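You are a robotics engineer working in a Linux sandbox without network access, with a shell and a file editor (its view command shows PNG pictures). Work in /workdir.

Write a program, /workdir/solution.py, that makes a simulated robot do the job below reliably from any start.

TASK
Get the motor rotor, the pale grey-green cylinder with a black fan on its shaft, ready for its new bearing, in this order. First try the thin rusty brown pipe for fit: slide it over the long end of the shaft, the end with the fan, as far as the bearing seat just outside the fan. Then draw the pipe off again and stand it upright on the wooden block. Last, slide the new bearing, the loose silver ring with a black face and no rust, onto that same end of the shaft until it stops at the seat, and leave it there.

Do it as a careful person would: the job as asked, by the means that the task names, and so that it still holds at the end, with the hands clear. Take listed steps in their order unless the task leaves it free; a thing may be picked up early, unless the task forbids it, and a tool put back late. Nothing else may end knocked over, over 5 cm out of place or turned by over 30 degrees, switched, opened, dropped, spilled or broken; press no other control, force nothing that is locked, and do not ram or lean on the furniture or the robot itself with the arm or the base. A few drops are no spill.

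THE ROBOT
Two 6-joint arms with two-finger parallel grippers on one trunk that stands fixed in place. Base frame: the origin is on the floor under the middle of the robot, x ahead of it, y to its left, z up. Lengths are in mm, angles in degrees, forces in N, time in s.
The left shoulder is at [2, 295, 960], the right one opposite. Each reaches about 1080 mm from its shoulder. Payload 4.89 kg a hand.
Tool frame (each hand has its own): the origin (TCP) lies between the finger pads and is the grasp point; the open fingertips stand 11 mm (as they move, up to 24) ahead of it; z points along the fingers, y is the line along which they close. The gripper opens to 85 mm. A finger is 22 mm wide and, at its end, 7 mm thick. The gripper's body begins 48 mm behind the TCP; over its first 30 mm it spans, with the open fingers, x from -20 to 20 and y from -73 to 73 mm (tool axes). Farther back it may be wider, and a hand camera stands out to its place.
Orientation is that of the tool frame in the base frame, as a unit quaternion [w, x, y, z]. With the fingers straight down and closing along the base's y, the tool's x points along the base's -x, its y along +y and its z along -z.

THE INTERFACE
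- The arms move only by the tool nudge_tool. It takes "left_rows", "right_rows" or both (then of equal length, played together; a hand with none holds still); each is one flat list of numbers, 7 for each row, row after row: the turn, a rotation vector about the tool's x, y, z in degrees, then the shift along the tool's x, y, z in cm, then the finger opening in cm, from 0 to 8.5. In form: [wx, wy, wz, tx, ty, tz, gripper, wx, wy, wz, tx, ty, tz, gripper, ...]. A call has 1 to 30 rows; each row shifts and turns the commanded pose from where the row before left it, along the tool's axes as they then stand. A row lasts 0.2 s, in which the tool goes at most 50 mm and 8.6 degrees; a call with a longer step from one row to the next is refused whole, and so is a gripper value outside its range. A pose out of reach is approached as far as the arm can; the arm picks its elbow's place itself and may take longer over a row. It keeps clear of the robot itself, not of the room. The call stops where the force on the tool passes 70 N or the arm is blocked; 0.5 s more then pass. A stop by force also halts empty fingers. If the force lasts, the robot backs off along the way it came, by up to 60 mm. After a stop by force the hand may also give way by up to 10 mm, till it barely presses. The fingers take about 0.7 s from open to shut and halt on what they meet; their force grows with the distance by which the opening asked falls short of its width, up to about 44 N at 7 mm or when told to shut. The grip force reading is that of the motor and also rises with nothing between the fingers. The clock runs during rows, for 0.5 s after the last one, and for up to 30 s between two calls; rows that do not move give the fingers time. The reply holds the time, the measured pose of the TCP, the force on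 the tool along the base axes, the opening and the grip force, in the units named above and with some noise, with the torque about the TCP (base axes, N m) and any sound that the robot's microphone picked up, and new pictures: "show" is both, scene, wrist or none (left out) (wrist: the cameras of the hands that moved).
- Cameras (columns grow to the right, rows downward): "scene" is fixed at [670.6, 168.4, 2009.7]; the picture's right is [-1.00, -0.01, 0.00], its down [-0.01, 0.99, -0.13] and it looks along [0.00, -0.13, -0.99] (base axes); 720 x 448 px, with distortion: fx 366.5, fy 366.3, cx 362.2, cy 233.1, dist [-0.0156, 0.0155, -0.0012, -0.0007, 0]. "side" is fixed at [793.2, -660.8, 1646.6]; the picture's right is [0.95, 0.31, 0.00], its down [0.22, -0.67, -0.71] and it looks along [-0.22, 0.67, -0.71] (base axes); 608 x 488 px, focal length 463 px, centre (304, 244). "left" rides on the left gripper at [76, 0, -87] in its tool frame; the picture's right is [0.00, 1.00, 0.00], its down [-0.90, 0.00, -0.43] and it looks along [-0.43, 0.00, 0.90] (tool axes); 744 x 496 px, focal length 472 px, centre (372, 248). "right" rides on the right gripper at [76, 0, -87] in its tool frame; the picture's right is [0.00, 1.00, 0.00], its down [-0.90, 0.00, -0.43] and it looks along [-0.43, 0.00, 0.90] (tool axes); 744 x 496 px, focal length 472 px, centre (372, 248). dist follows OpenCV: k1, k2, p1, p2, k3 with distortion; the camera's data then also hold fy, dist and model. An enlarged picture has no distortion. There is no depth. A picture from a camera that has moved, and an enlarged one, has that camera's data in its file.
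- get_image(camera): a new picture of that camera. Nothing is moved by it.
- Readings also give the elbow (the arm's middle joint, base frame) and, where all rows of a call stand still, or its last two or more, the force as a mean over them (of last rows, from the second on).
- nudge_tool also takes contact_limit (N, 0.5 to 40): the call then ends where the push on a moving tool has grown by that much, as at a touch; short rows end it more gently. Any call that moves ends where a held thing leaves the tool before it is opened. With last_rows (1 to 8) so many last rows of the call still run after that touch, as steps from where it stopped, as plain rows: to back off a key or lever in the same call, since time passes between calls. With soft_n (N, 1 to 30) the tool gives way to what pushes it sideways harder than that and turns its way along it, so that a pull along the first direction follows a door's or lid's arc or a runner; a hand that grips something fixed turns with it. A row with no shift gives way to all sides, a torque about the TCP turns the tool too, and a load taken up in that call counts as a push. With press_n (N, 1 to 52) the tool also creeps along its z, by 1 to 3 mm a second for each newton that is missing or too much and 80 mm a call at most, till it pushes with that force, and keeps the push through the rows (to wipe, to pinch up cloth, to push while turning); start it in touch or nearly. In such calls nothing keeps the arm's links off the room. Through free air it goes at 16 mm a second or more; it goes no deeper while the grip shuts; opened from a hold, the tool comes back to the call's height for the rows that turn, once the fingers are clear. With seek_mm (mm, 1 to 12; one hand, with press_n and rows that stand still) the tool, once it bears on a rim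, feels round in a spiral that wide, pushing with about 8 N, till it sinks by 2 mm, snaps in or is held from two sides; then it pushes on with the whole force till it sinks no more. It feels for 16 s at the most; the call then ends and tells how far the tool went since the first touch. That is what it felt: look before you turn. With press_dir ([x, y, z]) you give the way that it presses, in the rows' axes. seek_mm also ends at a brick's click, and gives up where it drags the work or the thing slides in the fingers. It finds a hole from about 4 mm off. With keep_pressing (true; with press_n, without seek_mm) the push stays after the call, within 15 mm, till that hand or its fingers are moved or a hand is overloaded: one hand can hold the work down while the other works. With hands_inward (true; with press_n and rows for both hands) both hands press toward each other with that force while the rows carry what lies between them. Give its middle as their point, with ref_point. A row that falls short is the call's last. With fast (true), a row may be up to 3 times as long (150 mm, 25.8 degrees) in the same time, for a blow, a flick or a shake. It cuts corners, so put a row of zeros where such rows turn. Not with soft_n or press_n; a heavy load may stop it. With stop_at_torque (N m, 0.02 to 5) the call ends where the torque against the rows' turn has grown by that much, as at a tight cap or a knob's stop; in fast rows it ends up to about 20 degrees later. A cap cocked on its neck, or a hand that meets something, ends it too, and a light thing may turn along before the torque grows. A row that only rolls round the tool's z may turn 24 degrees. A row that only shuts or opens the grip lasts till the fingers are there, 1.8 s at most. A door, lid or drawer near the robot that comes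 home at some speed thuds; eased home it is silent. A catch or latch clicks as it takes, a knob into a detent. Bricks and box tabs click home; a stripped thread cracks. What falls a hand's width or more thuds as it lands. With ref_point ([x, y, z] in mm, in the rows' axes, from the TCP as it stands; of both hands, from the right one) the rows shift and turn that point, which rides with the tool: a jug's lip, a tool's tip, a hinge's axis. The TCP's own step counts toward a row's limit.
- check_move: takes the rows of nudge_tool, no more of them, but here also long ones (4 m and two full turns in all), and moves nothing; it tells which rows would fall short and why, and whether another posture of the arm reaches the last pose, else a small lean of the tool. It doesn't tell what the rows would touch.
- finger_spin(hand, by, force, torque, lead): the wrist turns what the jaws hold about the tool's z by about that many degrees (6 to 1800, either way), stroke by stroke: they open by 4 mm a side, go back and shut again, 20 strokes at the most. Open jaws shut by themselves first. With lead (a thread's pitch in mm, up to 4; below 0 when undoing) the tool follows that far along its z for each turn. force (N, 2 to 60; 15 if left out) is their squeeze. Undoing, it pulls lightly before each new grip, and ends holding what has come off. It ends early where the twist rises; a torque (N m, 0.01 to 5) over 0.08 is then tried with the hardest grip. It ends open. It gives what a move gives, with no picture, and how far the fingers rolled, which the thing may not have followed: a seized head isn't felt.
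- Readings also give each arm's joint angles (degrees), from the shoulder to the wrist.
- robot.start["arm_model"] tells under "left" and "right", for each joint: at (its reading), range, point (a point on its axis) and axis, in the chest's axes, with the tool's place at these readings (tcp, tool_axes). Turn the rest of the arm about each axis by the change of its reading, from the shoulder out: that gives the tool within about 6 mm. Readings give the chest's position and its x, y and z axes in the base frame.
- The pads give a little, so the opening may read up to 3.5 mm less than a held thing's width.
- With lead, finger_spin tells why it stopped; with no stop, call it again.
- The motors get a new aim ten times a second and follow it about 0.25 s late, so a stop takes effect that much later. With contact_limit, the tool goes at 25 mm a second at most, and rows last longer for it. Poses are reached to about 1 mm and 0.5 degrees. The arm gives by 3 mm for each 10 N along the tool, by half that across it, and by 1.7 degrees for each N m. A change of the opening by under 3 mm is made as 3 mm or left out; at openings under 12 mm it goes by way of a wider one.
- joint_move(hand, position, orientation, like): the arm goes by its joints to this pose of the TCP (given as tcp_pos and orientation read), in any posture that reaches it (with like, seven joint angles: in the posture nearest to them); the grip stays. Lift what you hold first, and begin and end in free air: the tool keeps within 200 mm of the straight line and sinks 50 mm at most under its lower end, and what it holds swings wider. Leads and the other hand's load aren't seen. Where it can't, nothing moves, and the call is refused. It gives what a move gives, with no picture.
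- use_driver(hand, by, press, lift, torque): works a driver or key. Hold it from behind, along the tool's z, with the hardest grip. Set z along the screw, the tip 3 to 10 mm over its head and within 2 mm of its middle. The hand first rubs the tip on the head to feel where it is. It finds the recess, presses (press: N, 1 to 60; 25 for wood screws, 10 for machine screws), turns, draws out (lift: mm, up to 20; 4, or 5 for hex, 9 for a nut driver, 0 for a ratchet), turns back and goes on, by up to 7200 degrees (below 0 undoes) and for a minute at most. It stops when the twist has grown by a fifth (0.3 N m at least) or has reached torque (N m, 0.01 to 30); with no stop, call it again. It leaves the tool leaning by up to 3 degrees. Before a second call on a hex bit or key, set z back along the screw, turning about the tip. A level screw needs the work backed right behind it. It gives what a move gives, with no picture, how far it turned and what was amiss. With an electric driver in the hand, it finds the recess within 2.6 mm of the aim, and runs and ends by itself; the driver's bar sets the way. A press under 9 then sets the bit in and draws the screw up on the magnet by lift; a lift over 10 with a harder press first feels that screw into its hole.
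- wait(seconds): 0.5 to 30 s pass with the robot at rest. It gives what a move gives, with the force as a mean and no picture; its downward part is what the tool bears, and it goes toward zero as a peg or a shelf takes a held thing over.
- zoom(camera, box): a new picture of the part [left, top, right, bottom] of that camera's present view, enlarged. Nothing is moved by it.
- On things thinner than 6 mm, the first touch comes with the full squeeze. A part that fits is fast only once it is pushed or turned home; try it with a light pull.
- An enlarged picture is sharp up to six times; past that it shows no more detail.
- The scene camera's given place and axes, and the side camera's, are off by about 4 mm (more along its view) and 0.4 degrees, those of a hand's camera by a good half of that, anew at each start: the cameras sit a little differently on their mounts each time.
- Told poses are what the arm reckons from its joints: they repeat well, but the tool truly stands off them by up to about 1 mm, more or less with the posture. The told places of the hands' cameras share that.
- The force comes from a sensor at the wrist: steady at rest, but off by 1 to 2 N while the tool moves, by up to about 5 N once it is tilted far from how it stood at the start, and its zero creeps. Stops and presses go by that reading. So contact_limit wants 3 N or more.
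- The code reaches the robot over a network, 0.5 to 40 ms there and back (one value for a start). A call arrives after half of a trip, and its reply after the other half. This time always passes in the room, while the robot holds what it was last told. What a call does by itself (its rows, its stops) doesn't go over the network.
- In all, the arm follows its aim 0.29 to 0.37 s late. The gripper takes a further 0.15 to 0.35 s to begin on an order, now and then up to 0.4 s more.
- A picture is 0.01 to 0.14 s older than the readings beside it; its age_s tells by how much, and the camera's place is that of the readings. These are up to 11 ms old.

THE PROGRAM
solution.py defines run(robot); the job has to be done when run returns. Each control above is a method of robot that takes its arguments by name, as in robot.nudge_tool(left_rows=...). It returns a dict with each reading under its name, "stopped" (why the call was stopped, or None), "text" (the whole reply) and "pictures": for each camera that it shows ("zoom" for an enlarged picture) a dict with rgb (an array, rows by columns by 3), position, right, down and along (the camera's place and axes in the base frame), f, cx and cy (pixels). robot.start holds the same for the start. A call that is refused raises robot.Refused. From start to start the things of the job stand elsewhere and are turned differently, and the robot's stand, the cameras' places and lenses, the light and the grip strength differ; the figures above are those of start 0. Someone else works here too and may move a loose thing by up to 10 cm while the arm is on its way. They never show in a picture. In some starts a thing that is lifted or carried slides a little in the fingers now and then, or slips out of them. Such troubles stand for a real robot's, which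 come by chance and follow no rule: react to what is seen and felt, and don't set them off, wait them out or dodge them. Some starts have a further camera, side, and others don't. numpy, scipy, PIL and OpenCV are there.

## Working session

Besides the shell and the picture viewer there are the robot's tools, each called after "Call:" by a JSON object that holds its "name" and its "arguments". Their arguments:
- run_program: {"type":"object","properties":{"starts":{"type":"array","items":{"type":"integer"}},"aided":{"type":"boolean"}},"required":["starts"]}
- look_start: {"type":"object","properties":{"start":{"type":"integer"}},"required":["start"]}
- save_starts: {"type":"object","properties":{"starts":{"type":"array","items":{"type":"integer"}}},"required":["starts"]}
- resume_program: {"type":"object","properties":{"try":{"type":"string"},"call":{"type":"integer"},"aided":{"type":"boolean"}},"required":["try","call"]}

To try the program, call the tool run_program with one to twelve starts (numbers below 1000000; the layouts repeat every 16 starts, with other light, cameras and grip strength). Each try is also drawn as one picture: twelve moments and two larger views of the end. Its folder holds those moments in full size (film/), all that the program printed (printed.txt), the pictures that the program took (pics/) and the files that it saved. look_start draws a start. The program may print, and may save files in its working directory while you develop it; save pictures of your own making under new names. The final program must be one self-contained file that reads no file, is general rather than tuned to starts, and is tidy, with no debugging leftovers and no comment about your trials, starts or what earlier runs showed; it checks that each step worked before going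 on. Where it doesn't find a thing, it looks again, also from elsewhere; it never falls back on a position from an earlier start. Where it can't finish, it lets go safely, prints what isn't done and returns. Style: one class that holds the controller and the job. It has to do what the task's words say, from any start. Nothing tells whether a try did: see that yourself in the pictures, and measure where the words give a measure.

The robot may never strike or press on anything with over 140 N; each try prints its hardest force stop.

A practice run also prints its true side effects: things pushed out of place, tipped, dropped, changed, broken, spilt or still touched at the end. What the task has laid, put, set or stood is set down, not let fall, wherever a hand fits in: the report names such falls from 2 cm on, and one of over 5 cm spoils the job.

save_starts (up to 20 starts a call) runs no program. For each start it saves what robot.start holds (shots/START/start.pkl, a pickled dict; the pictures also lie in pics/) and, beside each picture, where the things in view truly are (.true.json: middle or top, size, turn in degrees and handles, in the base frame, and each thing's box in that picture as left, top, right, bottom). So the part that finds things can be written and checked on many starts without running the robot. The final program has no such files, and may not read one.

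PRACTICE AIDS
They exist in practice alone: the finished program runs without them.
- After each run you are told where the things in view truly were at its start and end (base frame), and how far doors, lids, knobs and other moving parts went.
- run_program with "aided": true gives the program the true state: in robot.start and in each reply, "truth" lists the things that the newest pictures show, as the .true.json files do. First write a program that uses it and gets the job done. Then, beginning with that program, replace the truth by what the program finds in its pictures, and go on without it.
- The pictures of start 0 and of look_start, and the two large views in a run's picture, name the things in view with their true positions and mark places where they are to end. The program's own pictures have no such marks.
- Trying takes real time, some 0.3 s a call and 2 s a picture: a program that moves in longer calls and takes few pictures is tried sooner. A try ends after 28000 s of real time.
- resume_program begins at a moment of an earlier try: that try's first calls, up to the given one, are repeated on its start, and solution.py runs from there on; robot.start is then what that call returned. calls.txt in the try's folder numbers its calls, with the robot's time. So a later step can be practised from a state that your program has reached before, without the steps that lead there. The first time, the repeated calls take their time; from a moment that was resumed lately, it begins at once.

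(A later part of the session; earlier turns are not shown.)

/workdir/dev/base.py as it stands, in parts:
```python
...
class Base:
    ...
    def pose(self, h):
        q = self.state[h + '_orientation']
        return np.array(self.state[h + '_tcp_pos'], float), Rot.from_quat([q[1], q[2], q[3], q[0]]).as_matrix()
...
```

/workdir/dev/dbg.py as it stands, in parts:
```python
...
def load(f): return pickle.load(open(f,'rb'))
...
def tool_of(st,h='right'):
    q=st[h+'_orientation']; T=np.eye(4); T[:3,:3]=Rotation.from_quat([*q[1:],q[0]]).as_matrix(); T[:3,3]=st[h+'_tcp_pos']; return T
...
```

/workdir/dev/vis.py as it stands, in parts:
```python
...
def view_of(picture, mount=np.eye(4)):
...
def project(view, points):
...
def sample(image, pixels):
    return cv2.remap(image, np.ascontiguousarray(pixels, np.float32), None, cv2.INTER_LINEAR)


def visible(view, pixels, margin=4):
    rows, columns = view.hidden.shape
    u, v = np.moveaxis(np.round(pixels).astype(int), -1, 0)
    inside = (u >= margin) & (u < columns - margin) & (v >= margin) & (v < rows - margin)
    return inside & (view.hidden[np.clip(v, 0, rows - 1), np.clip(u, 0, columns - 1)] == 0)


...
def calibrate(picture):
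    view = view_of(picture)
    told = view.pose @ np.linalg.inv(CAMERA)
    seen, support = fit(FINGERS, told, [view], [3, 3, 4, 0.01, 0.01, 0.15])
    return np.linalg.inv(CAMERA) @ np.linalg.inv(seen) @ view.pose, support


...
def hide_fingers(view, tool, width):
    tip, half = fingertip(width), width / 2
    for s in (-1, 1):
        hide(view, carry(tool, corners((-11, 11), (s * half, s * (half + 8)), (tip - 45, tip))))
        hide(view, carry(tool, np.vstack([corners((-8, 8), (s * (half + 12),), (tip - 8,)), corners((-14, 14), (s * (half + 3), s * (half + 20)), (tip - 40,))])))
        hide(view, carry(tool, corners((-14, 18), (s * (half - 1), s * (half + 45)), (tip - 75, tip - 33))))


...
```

View /tmp/m.png

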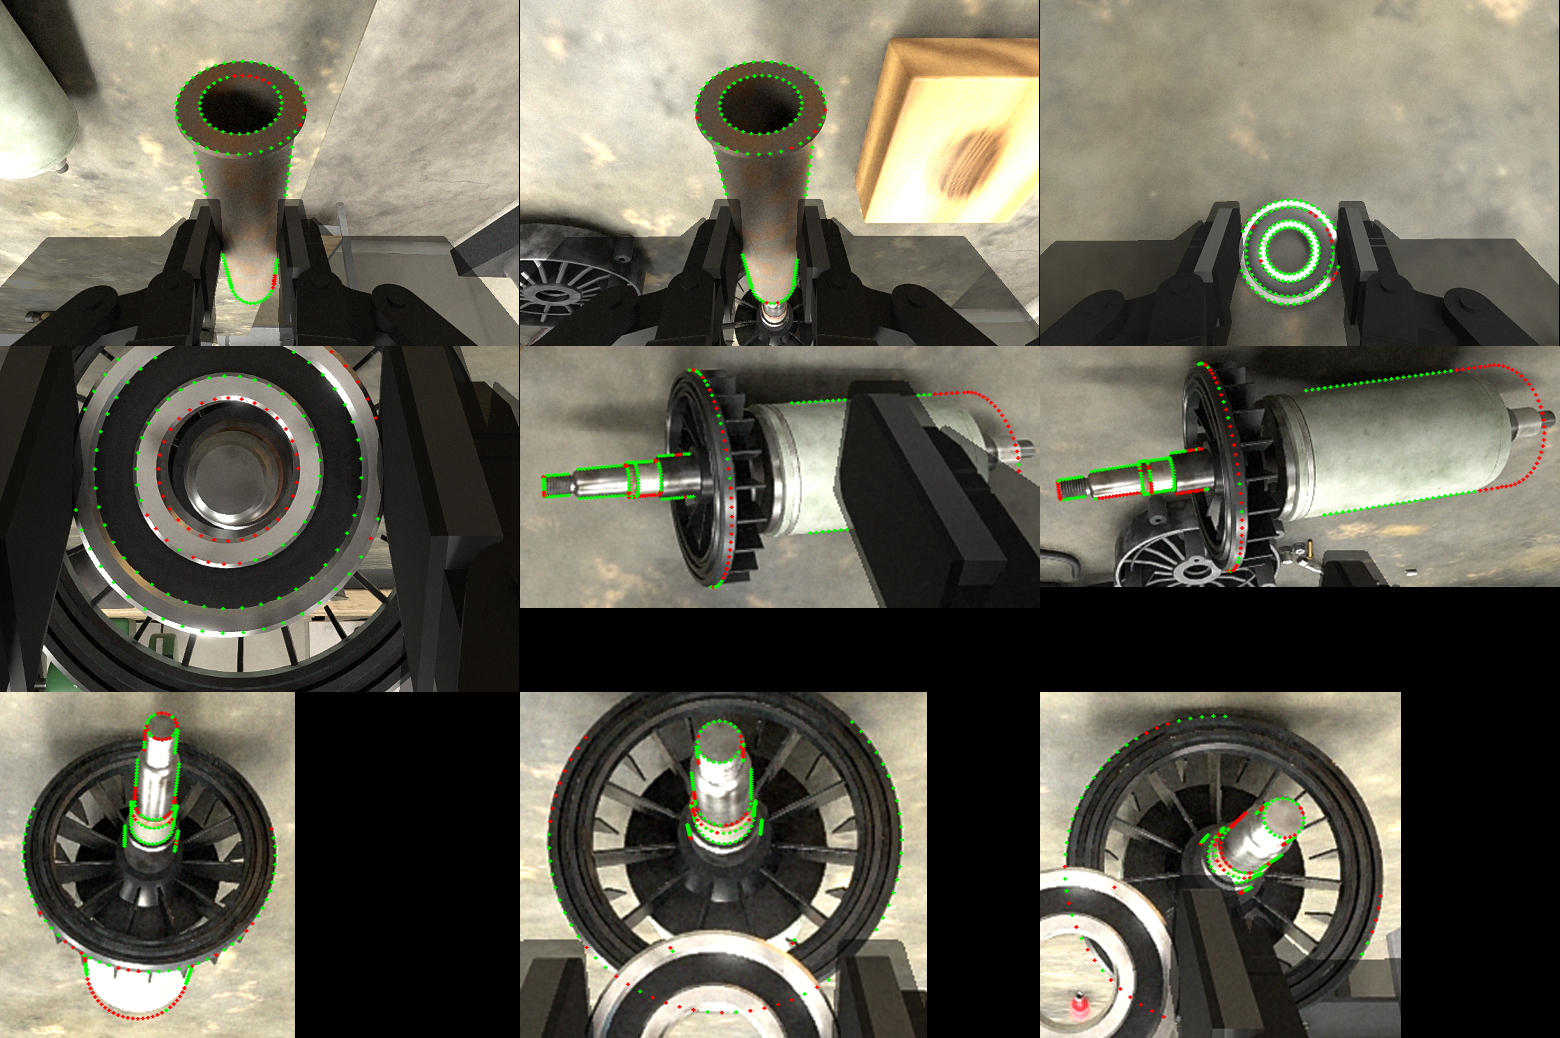

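```bash
cd /workdir; cat >> dev/vis.py <<'EOF'


PATTERNS = {
    'rotor': SimpleNamespace(height=50, cell=4.0, turns=range(0, 360, 8), window=(-215, 55, 68), patches=[
        (-184, -72, 34, (0.75, -0.05, 0.0)), (-58, -28, 54, (-1.2, 0.0, -0.1)), (-15, 35, 8, (0.3, 0.0, 0.0))]),
    'pipe': SimpleNamespace(height=12, cell=2.5, turns=range(0, 180, 5), window=(-85, 85, 28), patches=[
        (-67.5, 67.5, 12, (-0.3, 0.15, 0.1))]),
    'block': SimpleNamespace(height=38, cell=4.0, turns=range(0, 180, 8), window=(-68, 68, 63), patches=[
        (-50, 50, 45, (0.7, 0.2, 0.3))]),
    'bearing': SimpleNamespace(height=12, cell=1.25, turns=(0,), window=(0, 0, 26), patches=[
        (0, 0, 20, (0.5, 0.0, 0.0)), (0, 0, 16.6, (-0.5, 0.0, 0.0)), (0, 0, 11.6, (0.6, 0.0, 0.0)), (0, 0, 8.5, (-0.4, 0.0, 0.0))])}


def plan_view(view, area, height, cell):
    xs, ys = np.arange(area[0], area[1], cell), np.arange(area[2], area[3], cell)
    points = np.stack(np.broadcast_arrays(xs[:, None], ys, height), -1)
    pixels = project(view, points)
    span = cell * view.focal[0] / np.linalg.norm(points.mean((0, 1)) - view.pose[:3, 3])
    image = np.log(sample(cv2.GaussianBlur(view.rgb, (0, 0), max(0.4 * span, 0.3)), pixels) + 12)
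    red, green, blue = np.moveaxis(image, -1, 0)
    return points, np.dstack([image.mean(2), red - green, green - blue]), visible(view, pixels, 1), span


def bench_height(views):
    scores = {}
    for height in range(600, 1100, 5):
        maps = [plan_view(view, (450, 1100, -500, 500), height, 4.0) for view in views]
        both = cv2.erode((maps[0][2] & maps[1][2]).astype(np.uint8), np.ones((9, 9))) > 0
        a, b = (np.tanh(10 * (cv2.GaussianBlur(m[1], (0, 0), 1) - cv2.GaussianBlur(m[1], (0, 0), 4)))[both] for m in maps)
        scores[height] = (a * b).sum() / np.sqrt(((a * a).sum() + 30) * ((b * b).sum() + 30))
    best = max(scores, key=scores.get)
    return float(best), scores[best]


def candidates(kind, view, area, bench, count=3):
    pattern = PATTERNS[kind]
    points, image, known, span = plan_view(view, area, bench + pattern.height, pattern.cell)
    gain = np.float32([1, 3, 3])
    image = (image - np.median(image[known], axis=0) if known.any() else image) * gain * known[..., None]
    energy = (image ** 2).sum(2)
    size = int(np.hypot(np.abs(pattern.window[:2]).max(), pattern.window[2]) / pattern.cell) + 1
    gx, gy = np.mgrid[-size:size + 1, -size:size + 1] * pattern.cell
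    best, heading = np.full(known.shape, -1.0), np.zeros(known.shape)
    for turn in np.radians(pattern.turns):
        u, v = gx * np.cos(turn) + gy * np.sin(turn), gy * np.cos(turn) - gx * np.sin(turn)
        def inside(u0, u1, half):
            return np.hypot(u, v) < half if u0 == u1 else (u > u0) & (u < u1) & (np.abs(v) < half)
        window = inside(*pattern.window).astype(np.float32)
        window /= window.sum()
        model = np.zeros((*u.shape, 3), np.float32)
        for *patch, colour in pattern.patches:
            model[inside(*patch)] = colour * gain
        model = cv2.GaussianBlur(model, (0, 0), max(0.5, 0.7 / span))
        model -= (model * window[..., None]).sum((0, 1))
        def smooth(a, kernel): return cv2.filter2D(a, -1, kernel, borderType=cv2.BORDER_CONSTANT)
        common = sum(smooth(image[..., k], model[..., k] * window) for k in range(3))
        varied = smooth(energy, window) - (smooth(image, window) ** 2).sum(2)
        expected = ((model ** 2).sum(2) * window).sum()
        score = common / np.sqrt((varied + 0.15 * expected) * expected) * known
        heading[score > best] = turn
        best = np.maximum(best, score)
    found = []
    for _ in range(count):
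        at = np.unravel_index(best.argmax(), best.shape)
        found.append((best[at], points[at], np.array([np.cos(heading[at]), np.sin(heading[at]), 0.0])))
        best[np.linalg.norm(points - points[at], axis=-1) < 60] = -1
    return found
EOF
cat > /tmp/t.py <<'EOF'
import sys,time; sys.path.insert(0,'/workdir/dev')
from vis import *; from dbg import *
cv2.setNumThreads(1)
from multiprocessing import Pool
def one(i):
    s=load(f'/workdir/shots/{i}/start.pkl'); vs=[]
    for h in ('left','right'):
        m,sup=calibrate(s['pictures'][h]); v=view_of(s['pictures'][h],m); hide_fingers(v,tool_of(s,h),85); vs.append(v)
    t0=time.time(); z,sc=bench_height(vs); out=f'{i:2d} z {z:.0f} {sc:.2f} {time.time()-t0:.1f}s'
    tr={t['name']:np.array(t.get('top',t.get('centre')))[:2] for t in json.load(open(f'/workdir/shots/{i}/pics/000_scene.true.json'))['things'][:4]}
    v=view_of(s['pictures']['scene'])
    for k,n in (('rotor','front bearing seat'),('pipe','steel drift pipe'),('block','hardwood block'),('bearing','new bearing')):
        c=candidates(k,v,(480,1150,-700,750),z); e=np.linalg.norm(c[0][1][:2]-tr[n])
        out+=f' | {k[:2]} {c[0][0]:.2f} {c[1][0]:.2f} e{e:3.0f}'+('!!' if e>20 else '')
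    return out+f' {time.time()-t0:.1f}s'
with Pool(2) as p:
    for o in p.imap(one,range(56)): print(o)
EOF
export OMP_NUM_THREADS=1 OPENBLAS_NUM_THREADS=1; time python3 /tmp/t.py
```

```text
 0 z 850 0.27 1.7s | ro 0.75 0.57 e  9 | pi 0.61 0.45 e  2 | bl 0.59 0.38 e  4 | be 0.62 0.42 e  6 5.6s
 1 z 850 0.61 2.0s | ro 0.67 0.58 e  7 | pi 0.56 0.54 e195!! | bl 0.54 0.37 e  4 | be 0.68 0.30 e  3 6.3s
 2 z 860 0.36 1.7s | ro 0.67 0.58 e 13 | pi 0.66 0.45 e 11 | bl 0.63 0.39 e 13 | be 0.64 0.39 e 11 6.4s
 3 z 845 0.31 2.0s | ro 0.71 0.53 e  7 | pi 0.58 0.44 e 14 | bl 0.66 0.38 e 13 | be 0.67 0.30 e  7 6.1s
 4 z 885 0.33 1.7s | ro 0.69 0.52 e 11 | pi 0.60 0.37 e  4 | bl 0.65 0.26 e 11 | be 0.75 0.25 e  7 5.7s
 5 z 1010 0.36 1.7s | ro 0.57 0.50 e 15 | pi 0.59 0.42 e 22!! | bl 0.56 0.35 e 38!! | be 0.29 0.27 e351!! 5.8s
 6 z 850 0.29 2.1s | ro 0.67 0.46 e  6 | pi 0.62 0.46 e 10 | bl 0.43 0.38 e  7 | be 0.66 0.32 e  7 6.4s
 7 z 870 0.39 1.9s | ro 0.63 0.56 e 15 | pi 0.60 0.44 e 11 | bl 0.42 0.33 e 33!! | be 0.68 0.31 e  3 6.7s
 8 z 825 0.22 1.7s | ro 0.78 0.57 e 20 | pi 0.54 0.51 e  5 | bl 0.57 0.34 e 26!! | be 0.73 0.46 e 17 5.7s
 9 z 850 0.29 1.7s | ro 0.63 0.53 e 13 | pi 0.67 0.47 e 13 | bl 0.67 0.41 e  9 | be 0.56 0.37 e 17 5.7s
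10 z 870 0.29 1.8s | ro 0.68 0.51 e 12 | pi 0.63 0.44 e 10 | bl 0.70 0.37 e  7 | be 0.69 0.32 e 10 5.9s
11 z 1055 0.42 1.8s | ro 0.56 0.52 e 28!! | pi 0.59 0.44 e 31!! | bl 0.55 0.37 e  9 | be 0.31 0.29 e513!! 5.5s
12 z 1020 0.50 1.8s | ro 0.59 0.51 e 59!! | pi 0.59 0.41 e 32!! | bl 0.51 0.36 e 64!! | be 0.33 0.33 e806!! 6.4s
13 z 865 0.34 1.7s | ro 0.74 0.54 e  8 | pi 0.60 0.46 e  3 | bl 0.51 0.26 e  4 | be 0.74 0.28 e  5 6.4s
14 z 1070 0.36 2.4s | ro 0.55 0.51 e 94!! | pi 0.55 0.42 e 96!! | bl 0.55 0.39 e139!! | be 0.35 0.32 e454!! 6.4s
15 z 1090 0.41 1.8s | ro 0.53 0.52 e566!! | pi 0.54 0.40 e  8 | bl 0.54 0.34 e 57!! | be 0.28 0.28 e157!! 5.8s
16 z 860 0.30 2.2s | ro 0.76 0.56 e 11 | pi 0.55 0.51 e  7 | bl 0.58 0.30 e 13 | be 0.69 0.45 e  5 7.5s
17 z 1020 0.38 2.4s | ro 0.59 0.51 e 47!! | pi 0.56 0.43 e 56!! | bl 0.48 0.26 e 81!! | be 0.28 0.28 e610!! 8.8s
18 z 865 0.52 2.2s | ro 0.73 0.58 e 10 | pi 0.59 0.44 e  4 | bl 0.64 0.39 e  7 | be 0.68 0.44 e  7 7.7s
19 z 860 0.26 1.9s | ro 0.77 0.56 e 15 | pi 0.56 0.48 e  6 | bl 0.59 0.31 e  4 | be 0.64 0.35 e 11 6.2s
20 z 860 0.30 1.8s | ro 0.73 0.59 e 10 | pi 0.61 0.45 e  5 | bl 0.57 0.38 e  4 | be 0.66 0.41 e  6 5.6s
21 z 830 0.19 2.1s | ro 0.73 0.53 e  7 | pi 0.57 0.45 e  4 | bl 0.67 0.35 e  3 | be 0.69 0.26 e 14 6.9s
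22 z 1060 0.35 1.7s | ro 0.52 0.50 e 69!! | pi 0.54 0.40 e 68!! | bl 0.41 0.27 e102!! | be 0.25 0.21 e382!! 5.4s
23 z 1055 0.69 1.7s | ro 0.55 0.52 e 63!! | pi 0.57 0.50 e 53!! | bl 0.58 0.41 e 93!! | be 0.29 0.28 e516!! 5.6s
24 z 1060 0.21 1.7s | ro 0.58 0.49 e 83!! | pi 0.58 0.46 e 83!! | bl 0.50 0.34 e127!! | be 0.34 0.33 e614!! 5.5s
25 z 1055 0.39 1.9s | ro 0.58 0.47 e 52!! | pi 0.56 0.33 e 26!! | bl 0.55 0.26 e 40!! | be 0.30 0.26 e408!! 5.8s
26 z 855 0.25 1.8s | ro 0.66 0.57 e  7 | pi 0.62 0.61 e338!! | bl 0.61 0.37 e 10 | be 0.74 0.30 e  9 5.8s
27 z 1055 0.35 1.7s | ro 0.55 0.50 e 52!! | pi 0.54 0.40 e 54!! | bl 0.58 0.27 e 79!! | be 0.25 0.23 e404!! 6.1s
28 z 1045 0.35 2.0s | ro 0.56 0.50 e 28!! | pi 0.57 0.43 e 35!! | bl 0.49 0.36 e 57!! | be 0.27 0.27 e270!! 6.8s
29 z 935 0.51 2.0s | ro 0.67 0.50 e  9 | pi 0.60 0.39 e 12 | bl 0.61 0.26 e 25!! | be 0.57 0.28 e 33!! 6.0s
30 z 855 0.33 1.8s | ro 0.66 0.50 e  8 | pi 0.60 0.45 e  5 | bl 0.58 0.39 e  8 | be 0.56 0.40 e  1 5.6s
31 z 860 0.28 2.0s | ro 0.69 0.56 e  6 | pi 0.60 0.45 e 10 | bl 0.49 0.39 e  8 | be 0.71 0.31 e 12 5.9s
32 z 1085 0.52 1.7s | ro 0.56 0.53 e576!! | pi 0.55 0.39 e 66!! | bl 0.48 0.31 e116!! | be 0.34 0.34 e584!! 5.8s
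33 z 860 0.57 1.7s | ro 0.71 0.60 e  6 | pi 0.54 0.44 e  2 | bl 0.66 0.39 e  7 | be 0.69 0.28 e  4 6.1s
34 z 1085 0.54 1.7s | ro 0.54 0.52 e 30!! | pi 0.53 0.46 e 49!! | bl 0.52 0.35 e 64!! | be 0.28 0.27 e359!! 5.6s
35 z 1065 0.33 1.7s | ro 0.55 0.53 e 77!! | pi 0.56 0.47 e 74!! | bl 0.42 0.38 e117!! | be 0.37 0.34 e415!! 6.3s
36 z 1050 0.25 1.9s | ro 0.55 0.52 e 19 | pi 0.57 0.43 e 18 | bl 0.58 0.25 e 47!! | be 0.28 0.23 e455!! 6.3s
37 z 1065 0.22 1.9s | ro 0.57 0.57 e555!! | pi 0.58 0.42 e 15 | bl 0.58 0.36 e 46!! | be 0.34 0.32 e340!! 6.3s
38 z 985 0.45 1.9s | ro 0.60 0.52 e 45!! | pi 0.57 0.40 e 24!! | bl 0.53 0.36 e 59!! | be 0.33 0.33 e486!! 6.0s
39 z 855 0.45 1.8s | ro 0.68 0.59 e  7 | pi 0.64 0.46 e  5 | bl 0.72 0.40 e  4 | be 0.75 0.33 e  7 5.6s
40 z 860 0.29 1.8s | ro 0.71 0.51 e 10 | pi 0.60 0.46 e  4 | bl 0.49 0.25 e 12 | be 0.74 0.28 e  8 5.6s
41 z 850 0.30 1.7s | ro 0.61 0.52 e 24!! | pi 0.66 0.49 e 16 | bl 0.66 0.39 e 18 | be 0.65 0.33 e 19 5.8s
42 z 855 0.25 1.9s | ro 0.72 0.53 e  8 | pi 0.62 0.54 e 12 | bl 0.63 0.32 e 10 | be 0.71 0.28 e 15 5.7s
43 z 855 0.25 1.8s | ro 0.72 0.51 e  9 | pi 0.61 0.48 e  8 | bl 0.61 0.29 e  9 | be 0.73 0.28 e  7 6.3s
44 z 855 0.26 1.9s | ro 0.73 0.53 e  4 | pi 0.58 0.44 e  1 | bl 0.63 0.35 e  4 | be 0.75 0.30 e  4 5.9s
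45 z 890 0.37 1.7s | ro 0.75 0.56 e  4 | pi 0.60 0.53 e  9 | bl 0.65 0.38 e 22!! | be 0.53 0.45 e  8 5.5s
46 z 885 0.40 2.0s | ro 0.63 0.55 e  9 | pi 0.65 0.44 e  9 | bl 0.55 0.38 e 13 | be 0.60 0.33 e 14 7.0s
47 z 840 0.33 1.9s | ro 0.68 0.52 e  4 | pi 0.61 0.45 e  2 | bl 0.56 0.39 e  0 | be 0.70 0.32 e 10 6.4s
48 z 1095 0.61 1.8s | ro 0.55 0.53 e 67!! | pi 0.58 0.41 e 23!! | bl 0.52 0.35 e 62!! | be 0.36 0.36 e723!! 5.6s
49 z 1040 0.38 1.6s | ro 0.58 0.50 e 34!! | pi 0.53 0.42 e 52!! | bl 0.61 0.36 e 64!! | be 0.26 0.26 e558!! 5.3s
50 z 860 0.42 1.6s | ro 0.73 0.57 e  4 | pi 0.58 0.52 e  8 | bl 0.57 0.37 e 16 | be 0.72 0.45 e  3 5.6s
51 z 1015 0.49 1.7s | ro 0.58 0.50 e 18 | pi 0.57 0.35 e 29!! | bl 0.55 0.25 e 43!! | be 0.27 0.26 e453!! 5.5s
52 z 855 0.27 1.9s | ro 0.68 0.56 e  8 | pi 0.63 0.37 e  6 | bl 0.61 0.28 e  2 | be 0.71 0.35 e  5 5.7s
53 z 600 0.31 1.9s | ro 0.74 0.57 e 72!! | pi 0.61 0.46 e275!! | bl 0.38 0.32 e123!! | be 0.54 0.47 e723!! 6.2s
54 z 1065 0.39 2.0s | ro 0.54 0.45 e 41!! | pi 0.54 0.31 e 41!! | bl 0.55 0.26 e 78!! | be 0.26 0.22 e397!! 6.5s
55 z 860 0.38 2.1s | ro 0.67 0.58 e  2 | pi 0.64 0.45 e  2 | bl 0.64 0.39 e  4 | be 0.74 0.31 e  4 6.0s
real	3m26.008s
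user	5m58.681s
sys	0m6.163s
```

```bash
cd /workdir; ls; ls dev; wc -l dev/*.py; cat dev/base.py
```

```text
dev
pics
runs
shots
solution.py
start0
base.py
dbg.py
geo.py
mont.py
vis.py
  117 dev/base.py
   33 dev/dbg.py
   16 dev/geo.py
   13 dev/mont.py
  315 dev/vis.py
  494 total
import pickle
import numpy as np
import cv2
from scipy.spatial.transform import Rotation as Rot

def unit(v):
    v = np.asarray(v, float); return v / np.linalg.norm(v)

def frame(z, x):
    z = unit(z); x = np.asarray(x, float); x = unit(x - z * (x @ z))
    return np.column_stack([x, np.cross(z, x), z])

class Base:
    def __init__(self, robot):
        self.robot = robot
        self.state = robot.start
        self.grip = {h: min(85.0, robot.start[h + '_width']) for h in ('left', 'right')}
        self.n = 0
    def pose(self, h):
        q = self.state[h + '_orientation']
        return np.array(self.state[h + '_tcp_pos'], float), Rot.from_quat([q[1], q[2], q[3], q[0]]).as_matrix()
    def rows(self, h, p1, R1, step=40., turn=7.5):
        p, R = self.pose(h)
        w = Rot.from_matrix(R.T @ R1).as_rotvec()
        n = max(1, int(np.ceil(max(np.linalg.norm(p1 - p) / step, np.degrees(np.linalg.norm(w)) / turn))))
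        out = []
        for i in range(n):
            Ri = R @ Rot.from_rotvec(w * i / n).as_matrix()
            out.append([*np.degrees(w / n), *(Ri.T @ (p1 - p) / n / 10), self.grip[h] / 10])
        return out
    def move(self, h, p1, R1=None, step=40., **kw):
        p1 = np.asarray(p1, float)
        if R1 is None: R1 = self.pose(h)[1]
        rows = self.rows(h, p1, R1, step)
        for i in range(0, len(rows), 30):
            self.state = self.robot.nudge_tool(**{h + '_rows': [float(v) for r in rows[i:i + 30] for v in r]}, **kw)
            if self.state['stopped']: break
        p, R = self.pose(h)
        print('move', h, p1.round(1), 'err', (p - p1).round(2), np.degrees(Rot.from_matrix(R1.T @ R).as_rotvec()).round(2), 'F', self.state[h + '_force'], 'q', self.state[h + '_joint angles'], self.state['stopped'])
    def jaw(self, h, w):
        self.grip[h] = w
        self.state = self.robot.nudge_tool(**{h + '_rows': [0, 0, 0, 0, 0, 0, w / 10]})
        print('jaw', h, w, self.state[h + '_width'], self.state[h + '_grip_force'])
    def snap(self, cam, name, box=None):
        r = self.robot.get_image(camera=cam) if box is None else self.robot.zoom(camera=cam, box=box)
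        pic = r['pictures'][cam if box is None else 'zoom']
        pic = dict(pic); pic['state'] = {k: v for k, v in self.state.items() if k not in ('pictures', 'arm_model')}
        pickle.dump(pic, open(name + '.pkl', 'wb'))
        cv2.imwrite(name + '.png', pic['rgb'][:, :, ::-1])
        return pic
    def cam_pose(self, target, along, down, dist):
        """tool pose which puts the camera at dist from target, looking along"""
        along = unit(along); down = np.asarray(down, float); down = unit(down - along * (down @ along))
        right = np.cross(down, along)
        Rc = np.column_stack([right, down, along])
        Tc = np.column_stack([[0, 1, 0], unit([-0.9026, 0, -0.4305]), unit([-0.4305, 0, 0.9026])])
        R = Rc @ Tc.T
        return np.asarray(target, float) - along * dist - R @ np.array([76, 0, -87.]), R

class Arm:
    def __init__(self, start, h):
        m = start['arm_model'][h]
        k = [i for i, a in enumerate(m['axis']) if np.linalg.norm(a) > 0.5]
        self.k = k
        self.at = np.radians(m['at'])[k]; self.range = np.radians(m['range'])[k]
        self.point = np.array(m['point'])[k] + start['chest position']; self.axis = np.array([unit(a) for a in np.array(m['axis'])[k]])
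        self.tcp = np.array(m['tcp']) + start['chest position']; self.R0 = Rot.from_matrix(np.array(m['tool_axes']).T).as_matrix()
    def fk(self, q):
        R, t = np.eye(3), np.zeros(3); A, P = [], []
        for a, p, d in zip(self.axis, self.point, q - self.at):
            A.append(R @ a); P.append(R @ p + t)
            Q = cv2.Rodrigues(a * d)[0]
            t = t + R @ (p - Q @ p); R = R @ Q
        p = R @ self.tcp + t; A = np.array(A)
        return p, R @ self.R0, np.vstack([np.cross(A, p - np.array(P)).T / 300, A.T])
    def ik(self, p, R, q):
        q = q.copy()
        for _ in range(80):
            p0, R0, J = self.fk(q)
            e = np.r_[(p - p0) / 300, Rot.from_matrix(R @ R0.T).as_rotvec()]
            if np.linalg.norm(e) < 1e-4:
                q[5] = (q[5] + np.pi) % (2 * np.pi) - np.pi
                return q
            d = J.T @ np.linalg.solve(J @ J.T + 1e-3 * np.eye(6), e)
            q += d * min(1, 0.3 / np.abs(d).max())
            q[2] = max(q[2], 0.05)
        return None

UP = np.array([0, 0, 1.])
def grasp(front, th, side):
    th = np.radians(th); front = unit(front); side = np.asarray(side, float); side = unit(side - front * (side @ front))
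    return frame(front * np.cos(th) - side * np.sin(th), -front * np.sin(th) - side * np.cos(th))

def swing(b, h, p1, R1):
    arm = Arm(b.robot.start, h); p0, R0 = b.pose(h)
    q0 = np.radians(b.state[h + '_joint angles'])[arm.k]; q1 = arm.ik(np.array(p1, float), R1, arm.at)
    print('swing', h, np.degrees(q1).round())
    n = int(max(np.linalg.norm(p1 - p0) / 35, np.degrees(np.abs(q1 - q0)).sum() / 7)) + 1
    rows = []; p, R = p0, R0
    for i in range(1, n + 1):
        pn = p0 + (p1 - p0) * i / n; Rn = R1 if i == n else arm.fk(q0 + (q1 - q0) * i / n)[1]
        rows.append([*np.degrees(Rot.from_matrix(R.T @ Rn).as_rotvec()), *(R.T @ (pn - p) / 10), b.grip[h] / 10]); p, R = pn, Rn
    for i in range(0, n, 30):
        b.state = b.robot.nudge_tool(**{h + '_rows': [float(v) for r in rows[i:i + 30] for v in r]})
    b.move(h, p1, R1)

def truth(b, *names):
    r = b.robot.get_image(camera='side')
    for t in r['truth']:
        if any(n in t['name'] for n in names): print('   TRUE', {k: v for k, v in t.items() if k in ('name', 'centre', 'top', 'yaw', 'tilt', 'foot_top_z')})

def sidezoom(b, name, P, half=60):
    pic = b.robot.start['pictures']['side']; d = np.array(P) - pic['position']
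    u = pic['cx'] + pic['f'] * (d @ pic['right']) / (d @ pic['along']); v = pic['cy'] + pic['f'] * (d @ pic['down']) / (d @ pic['along'])
    H, W = pic['rgb'].shape[:2]; hv = half * H / W
    u = min(max(u, half), W - half); v = min(max(v, hv), H - hv)
    b.snap('side', name, [int(u - half), int(v - hv), int(u + half), int(v + hv)])
```

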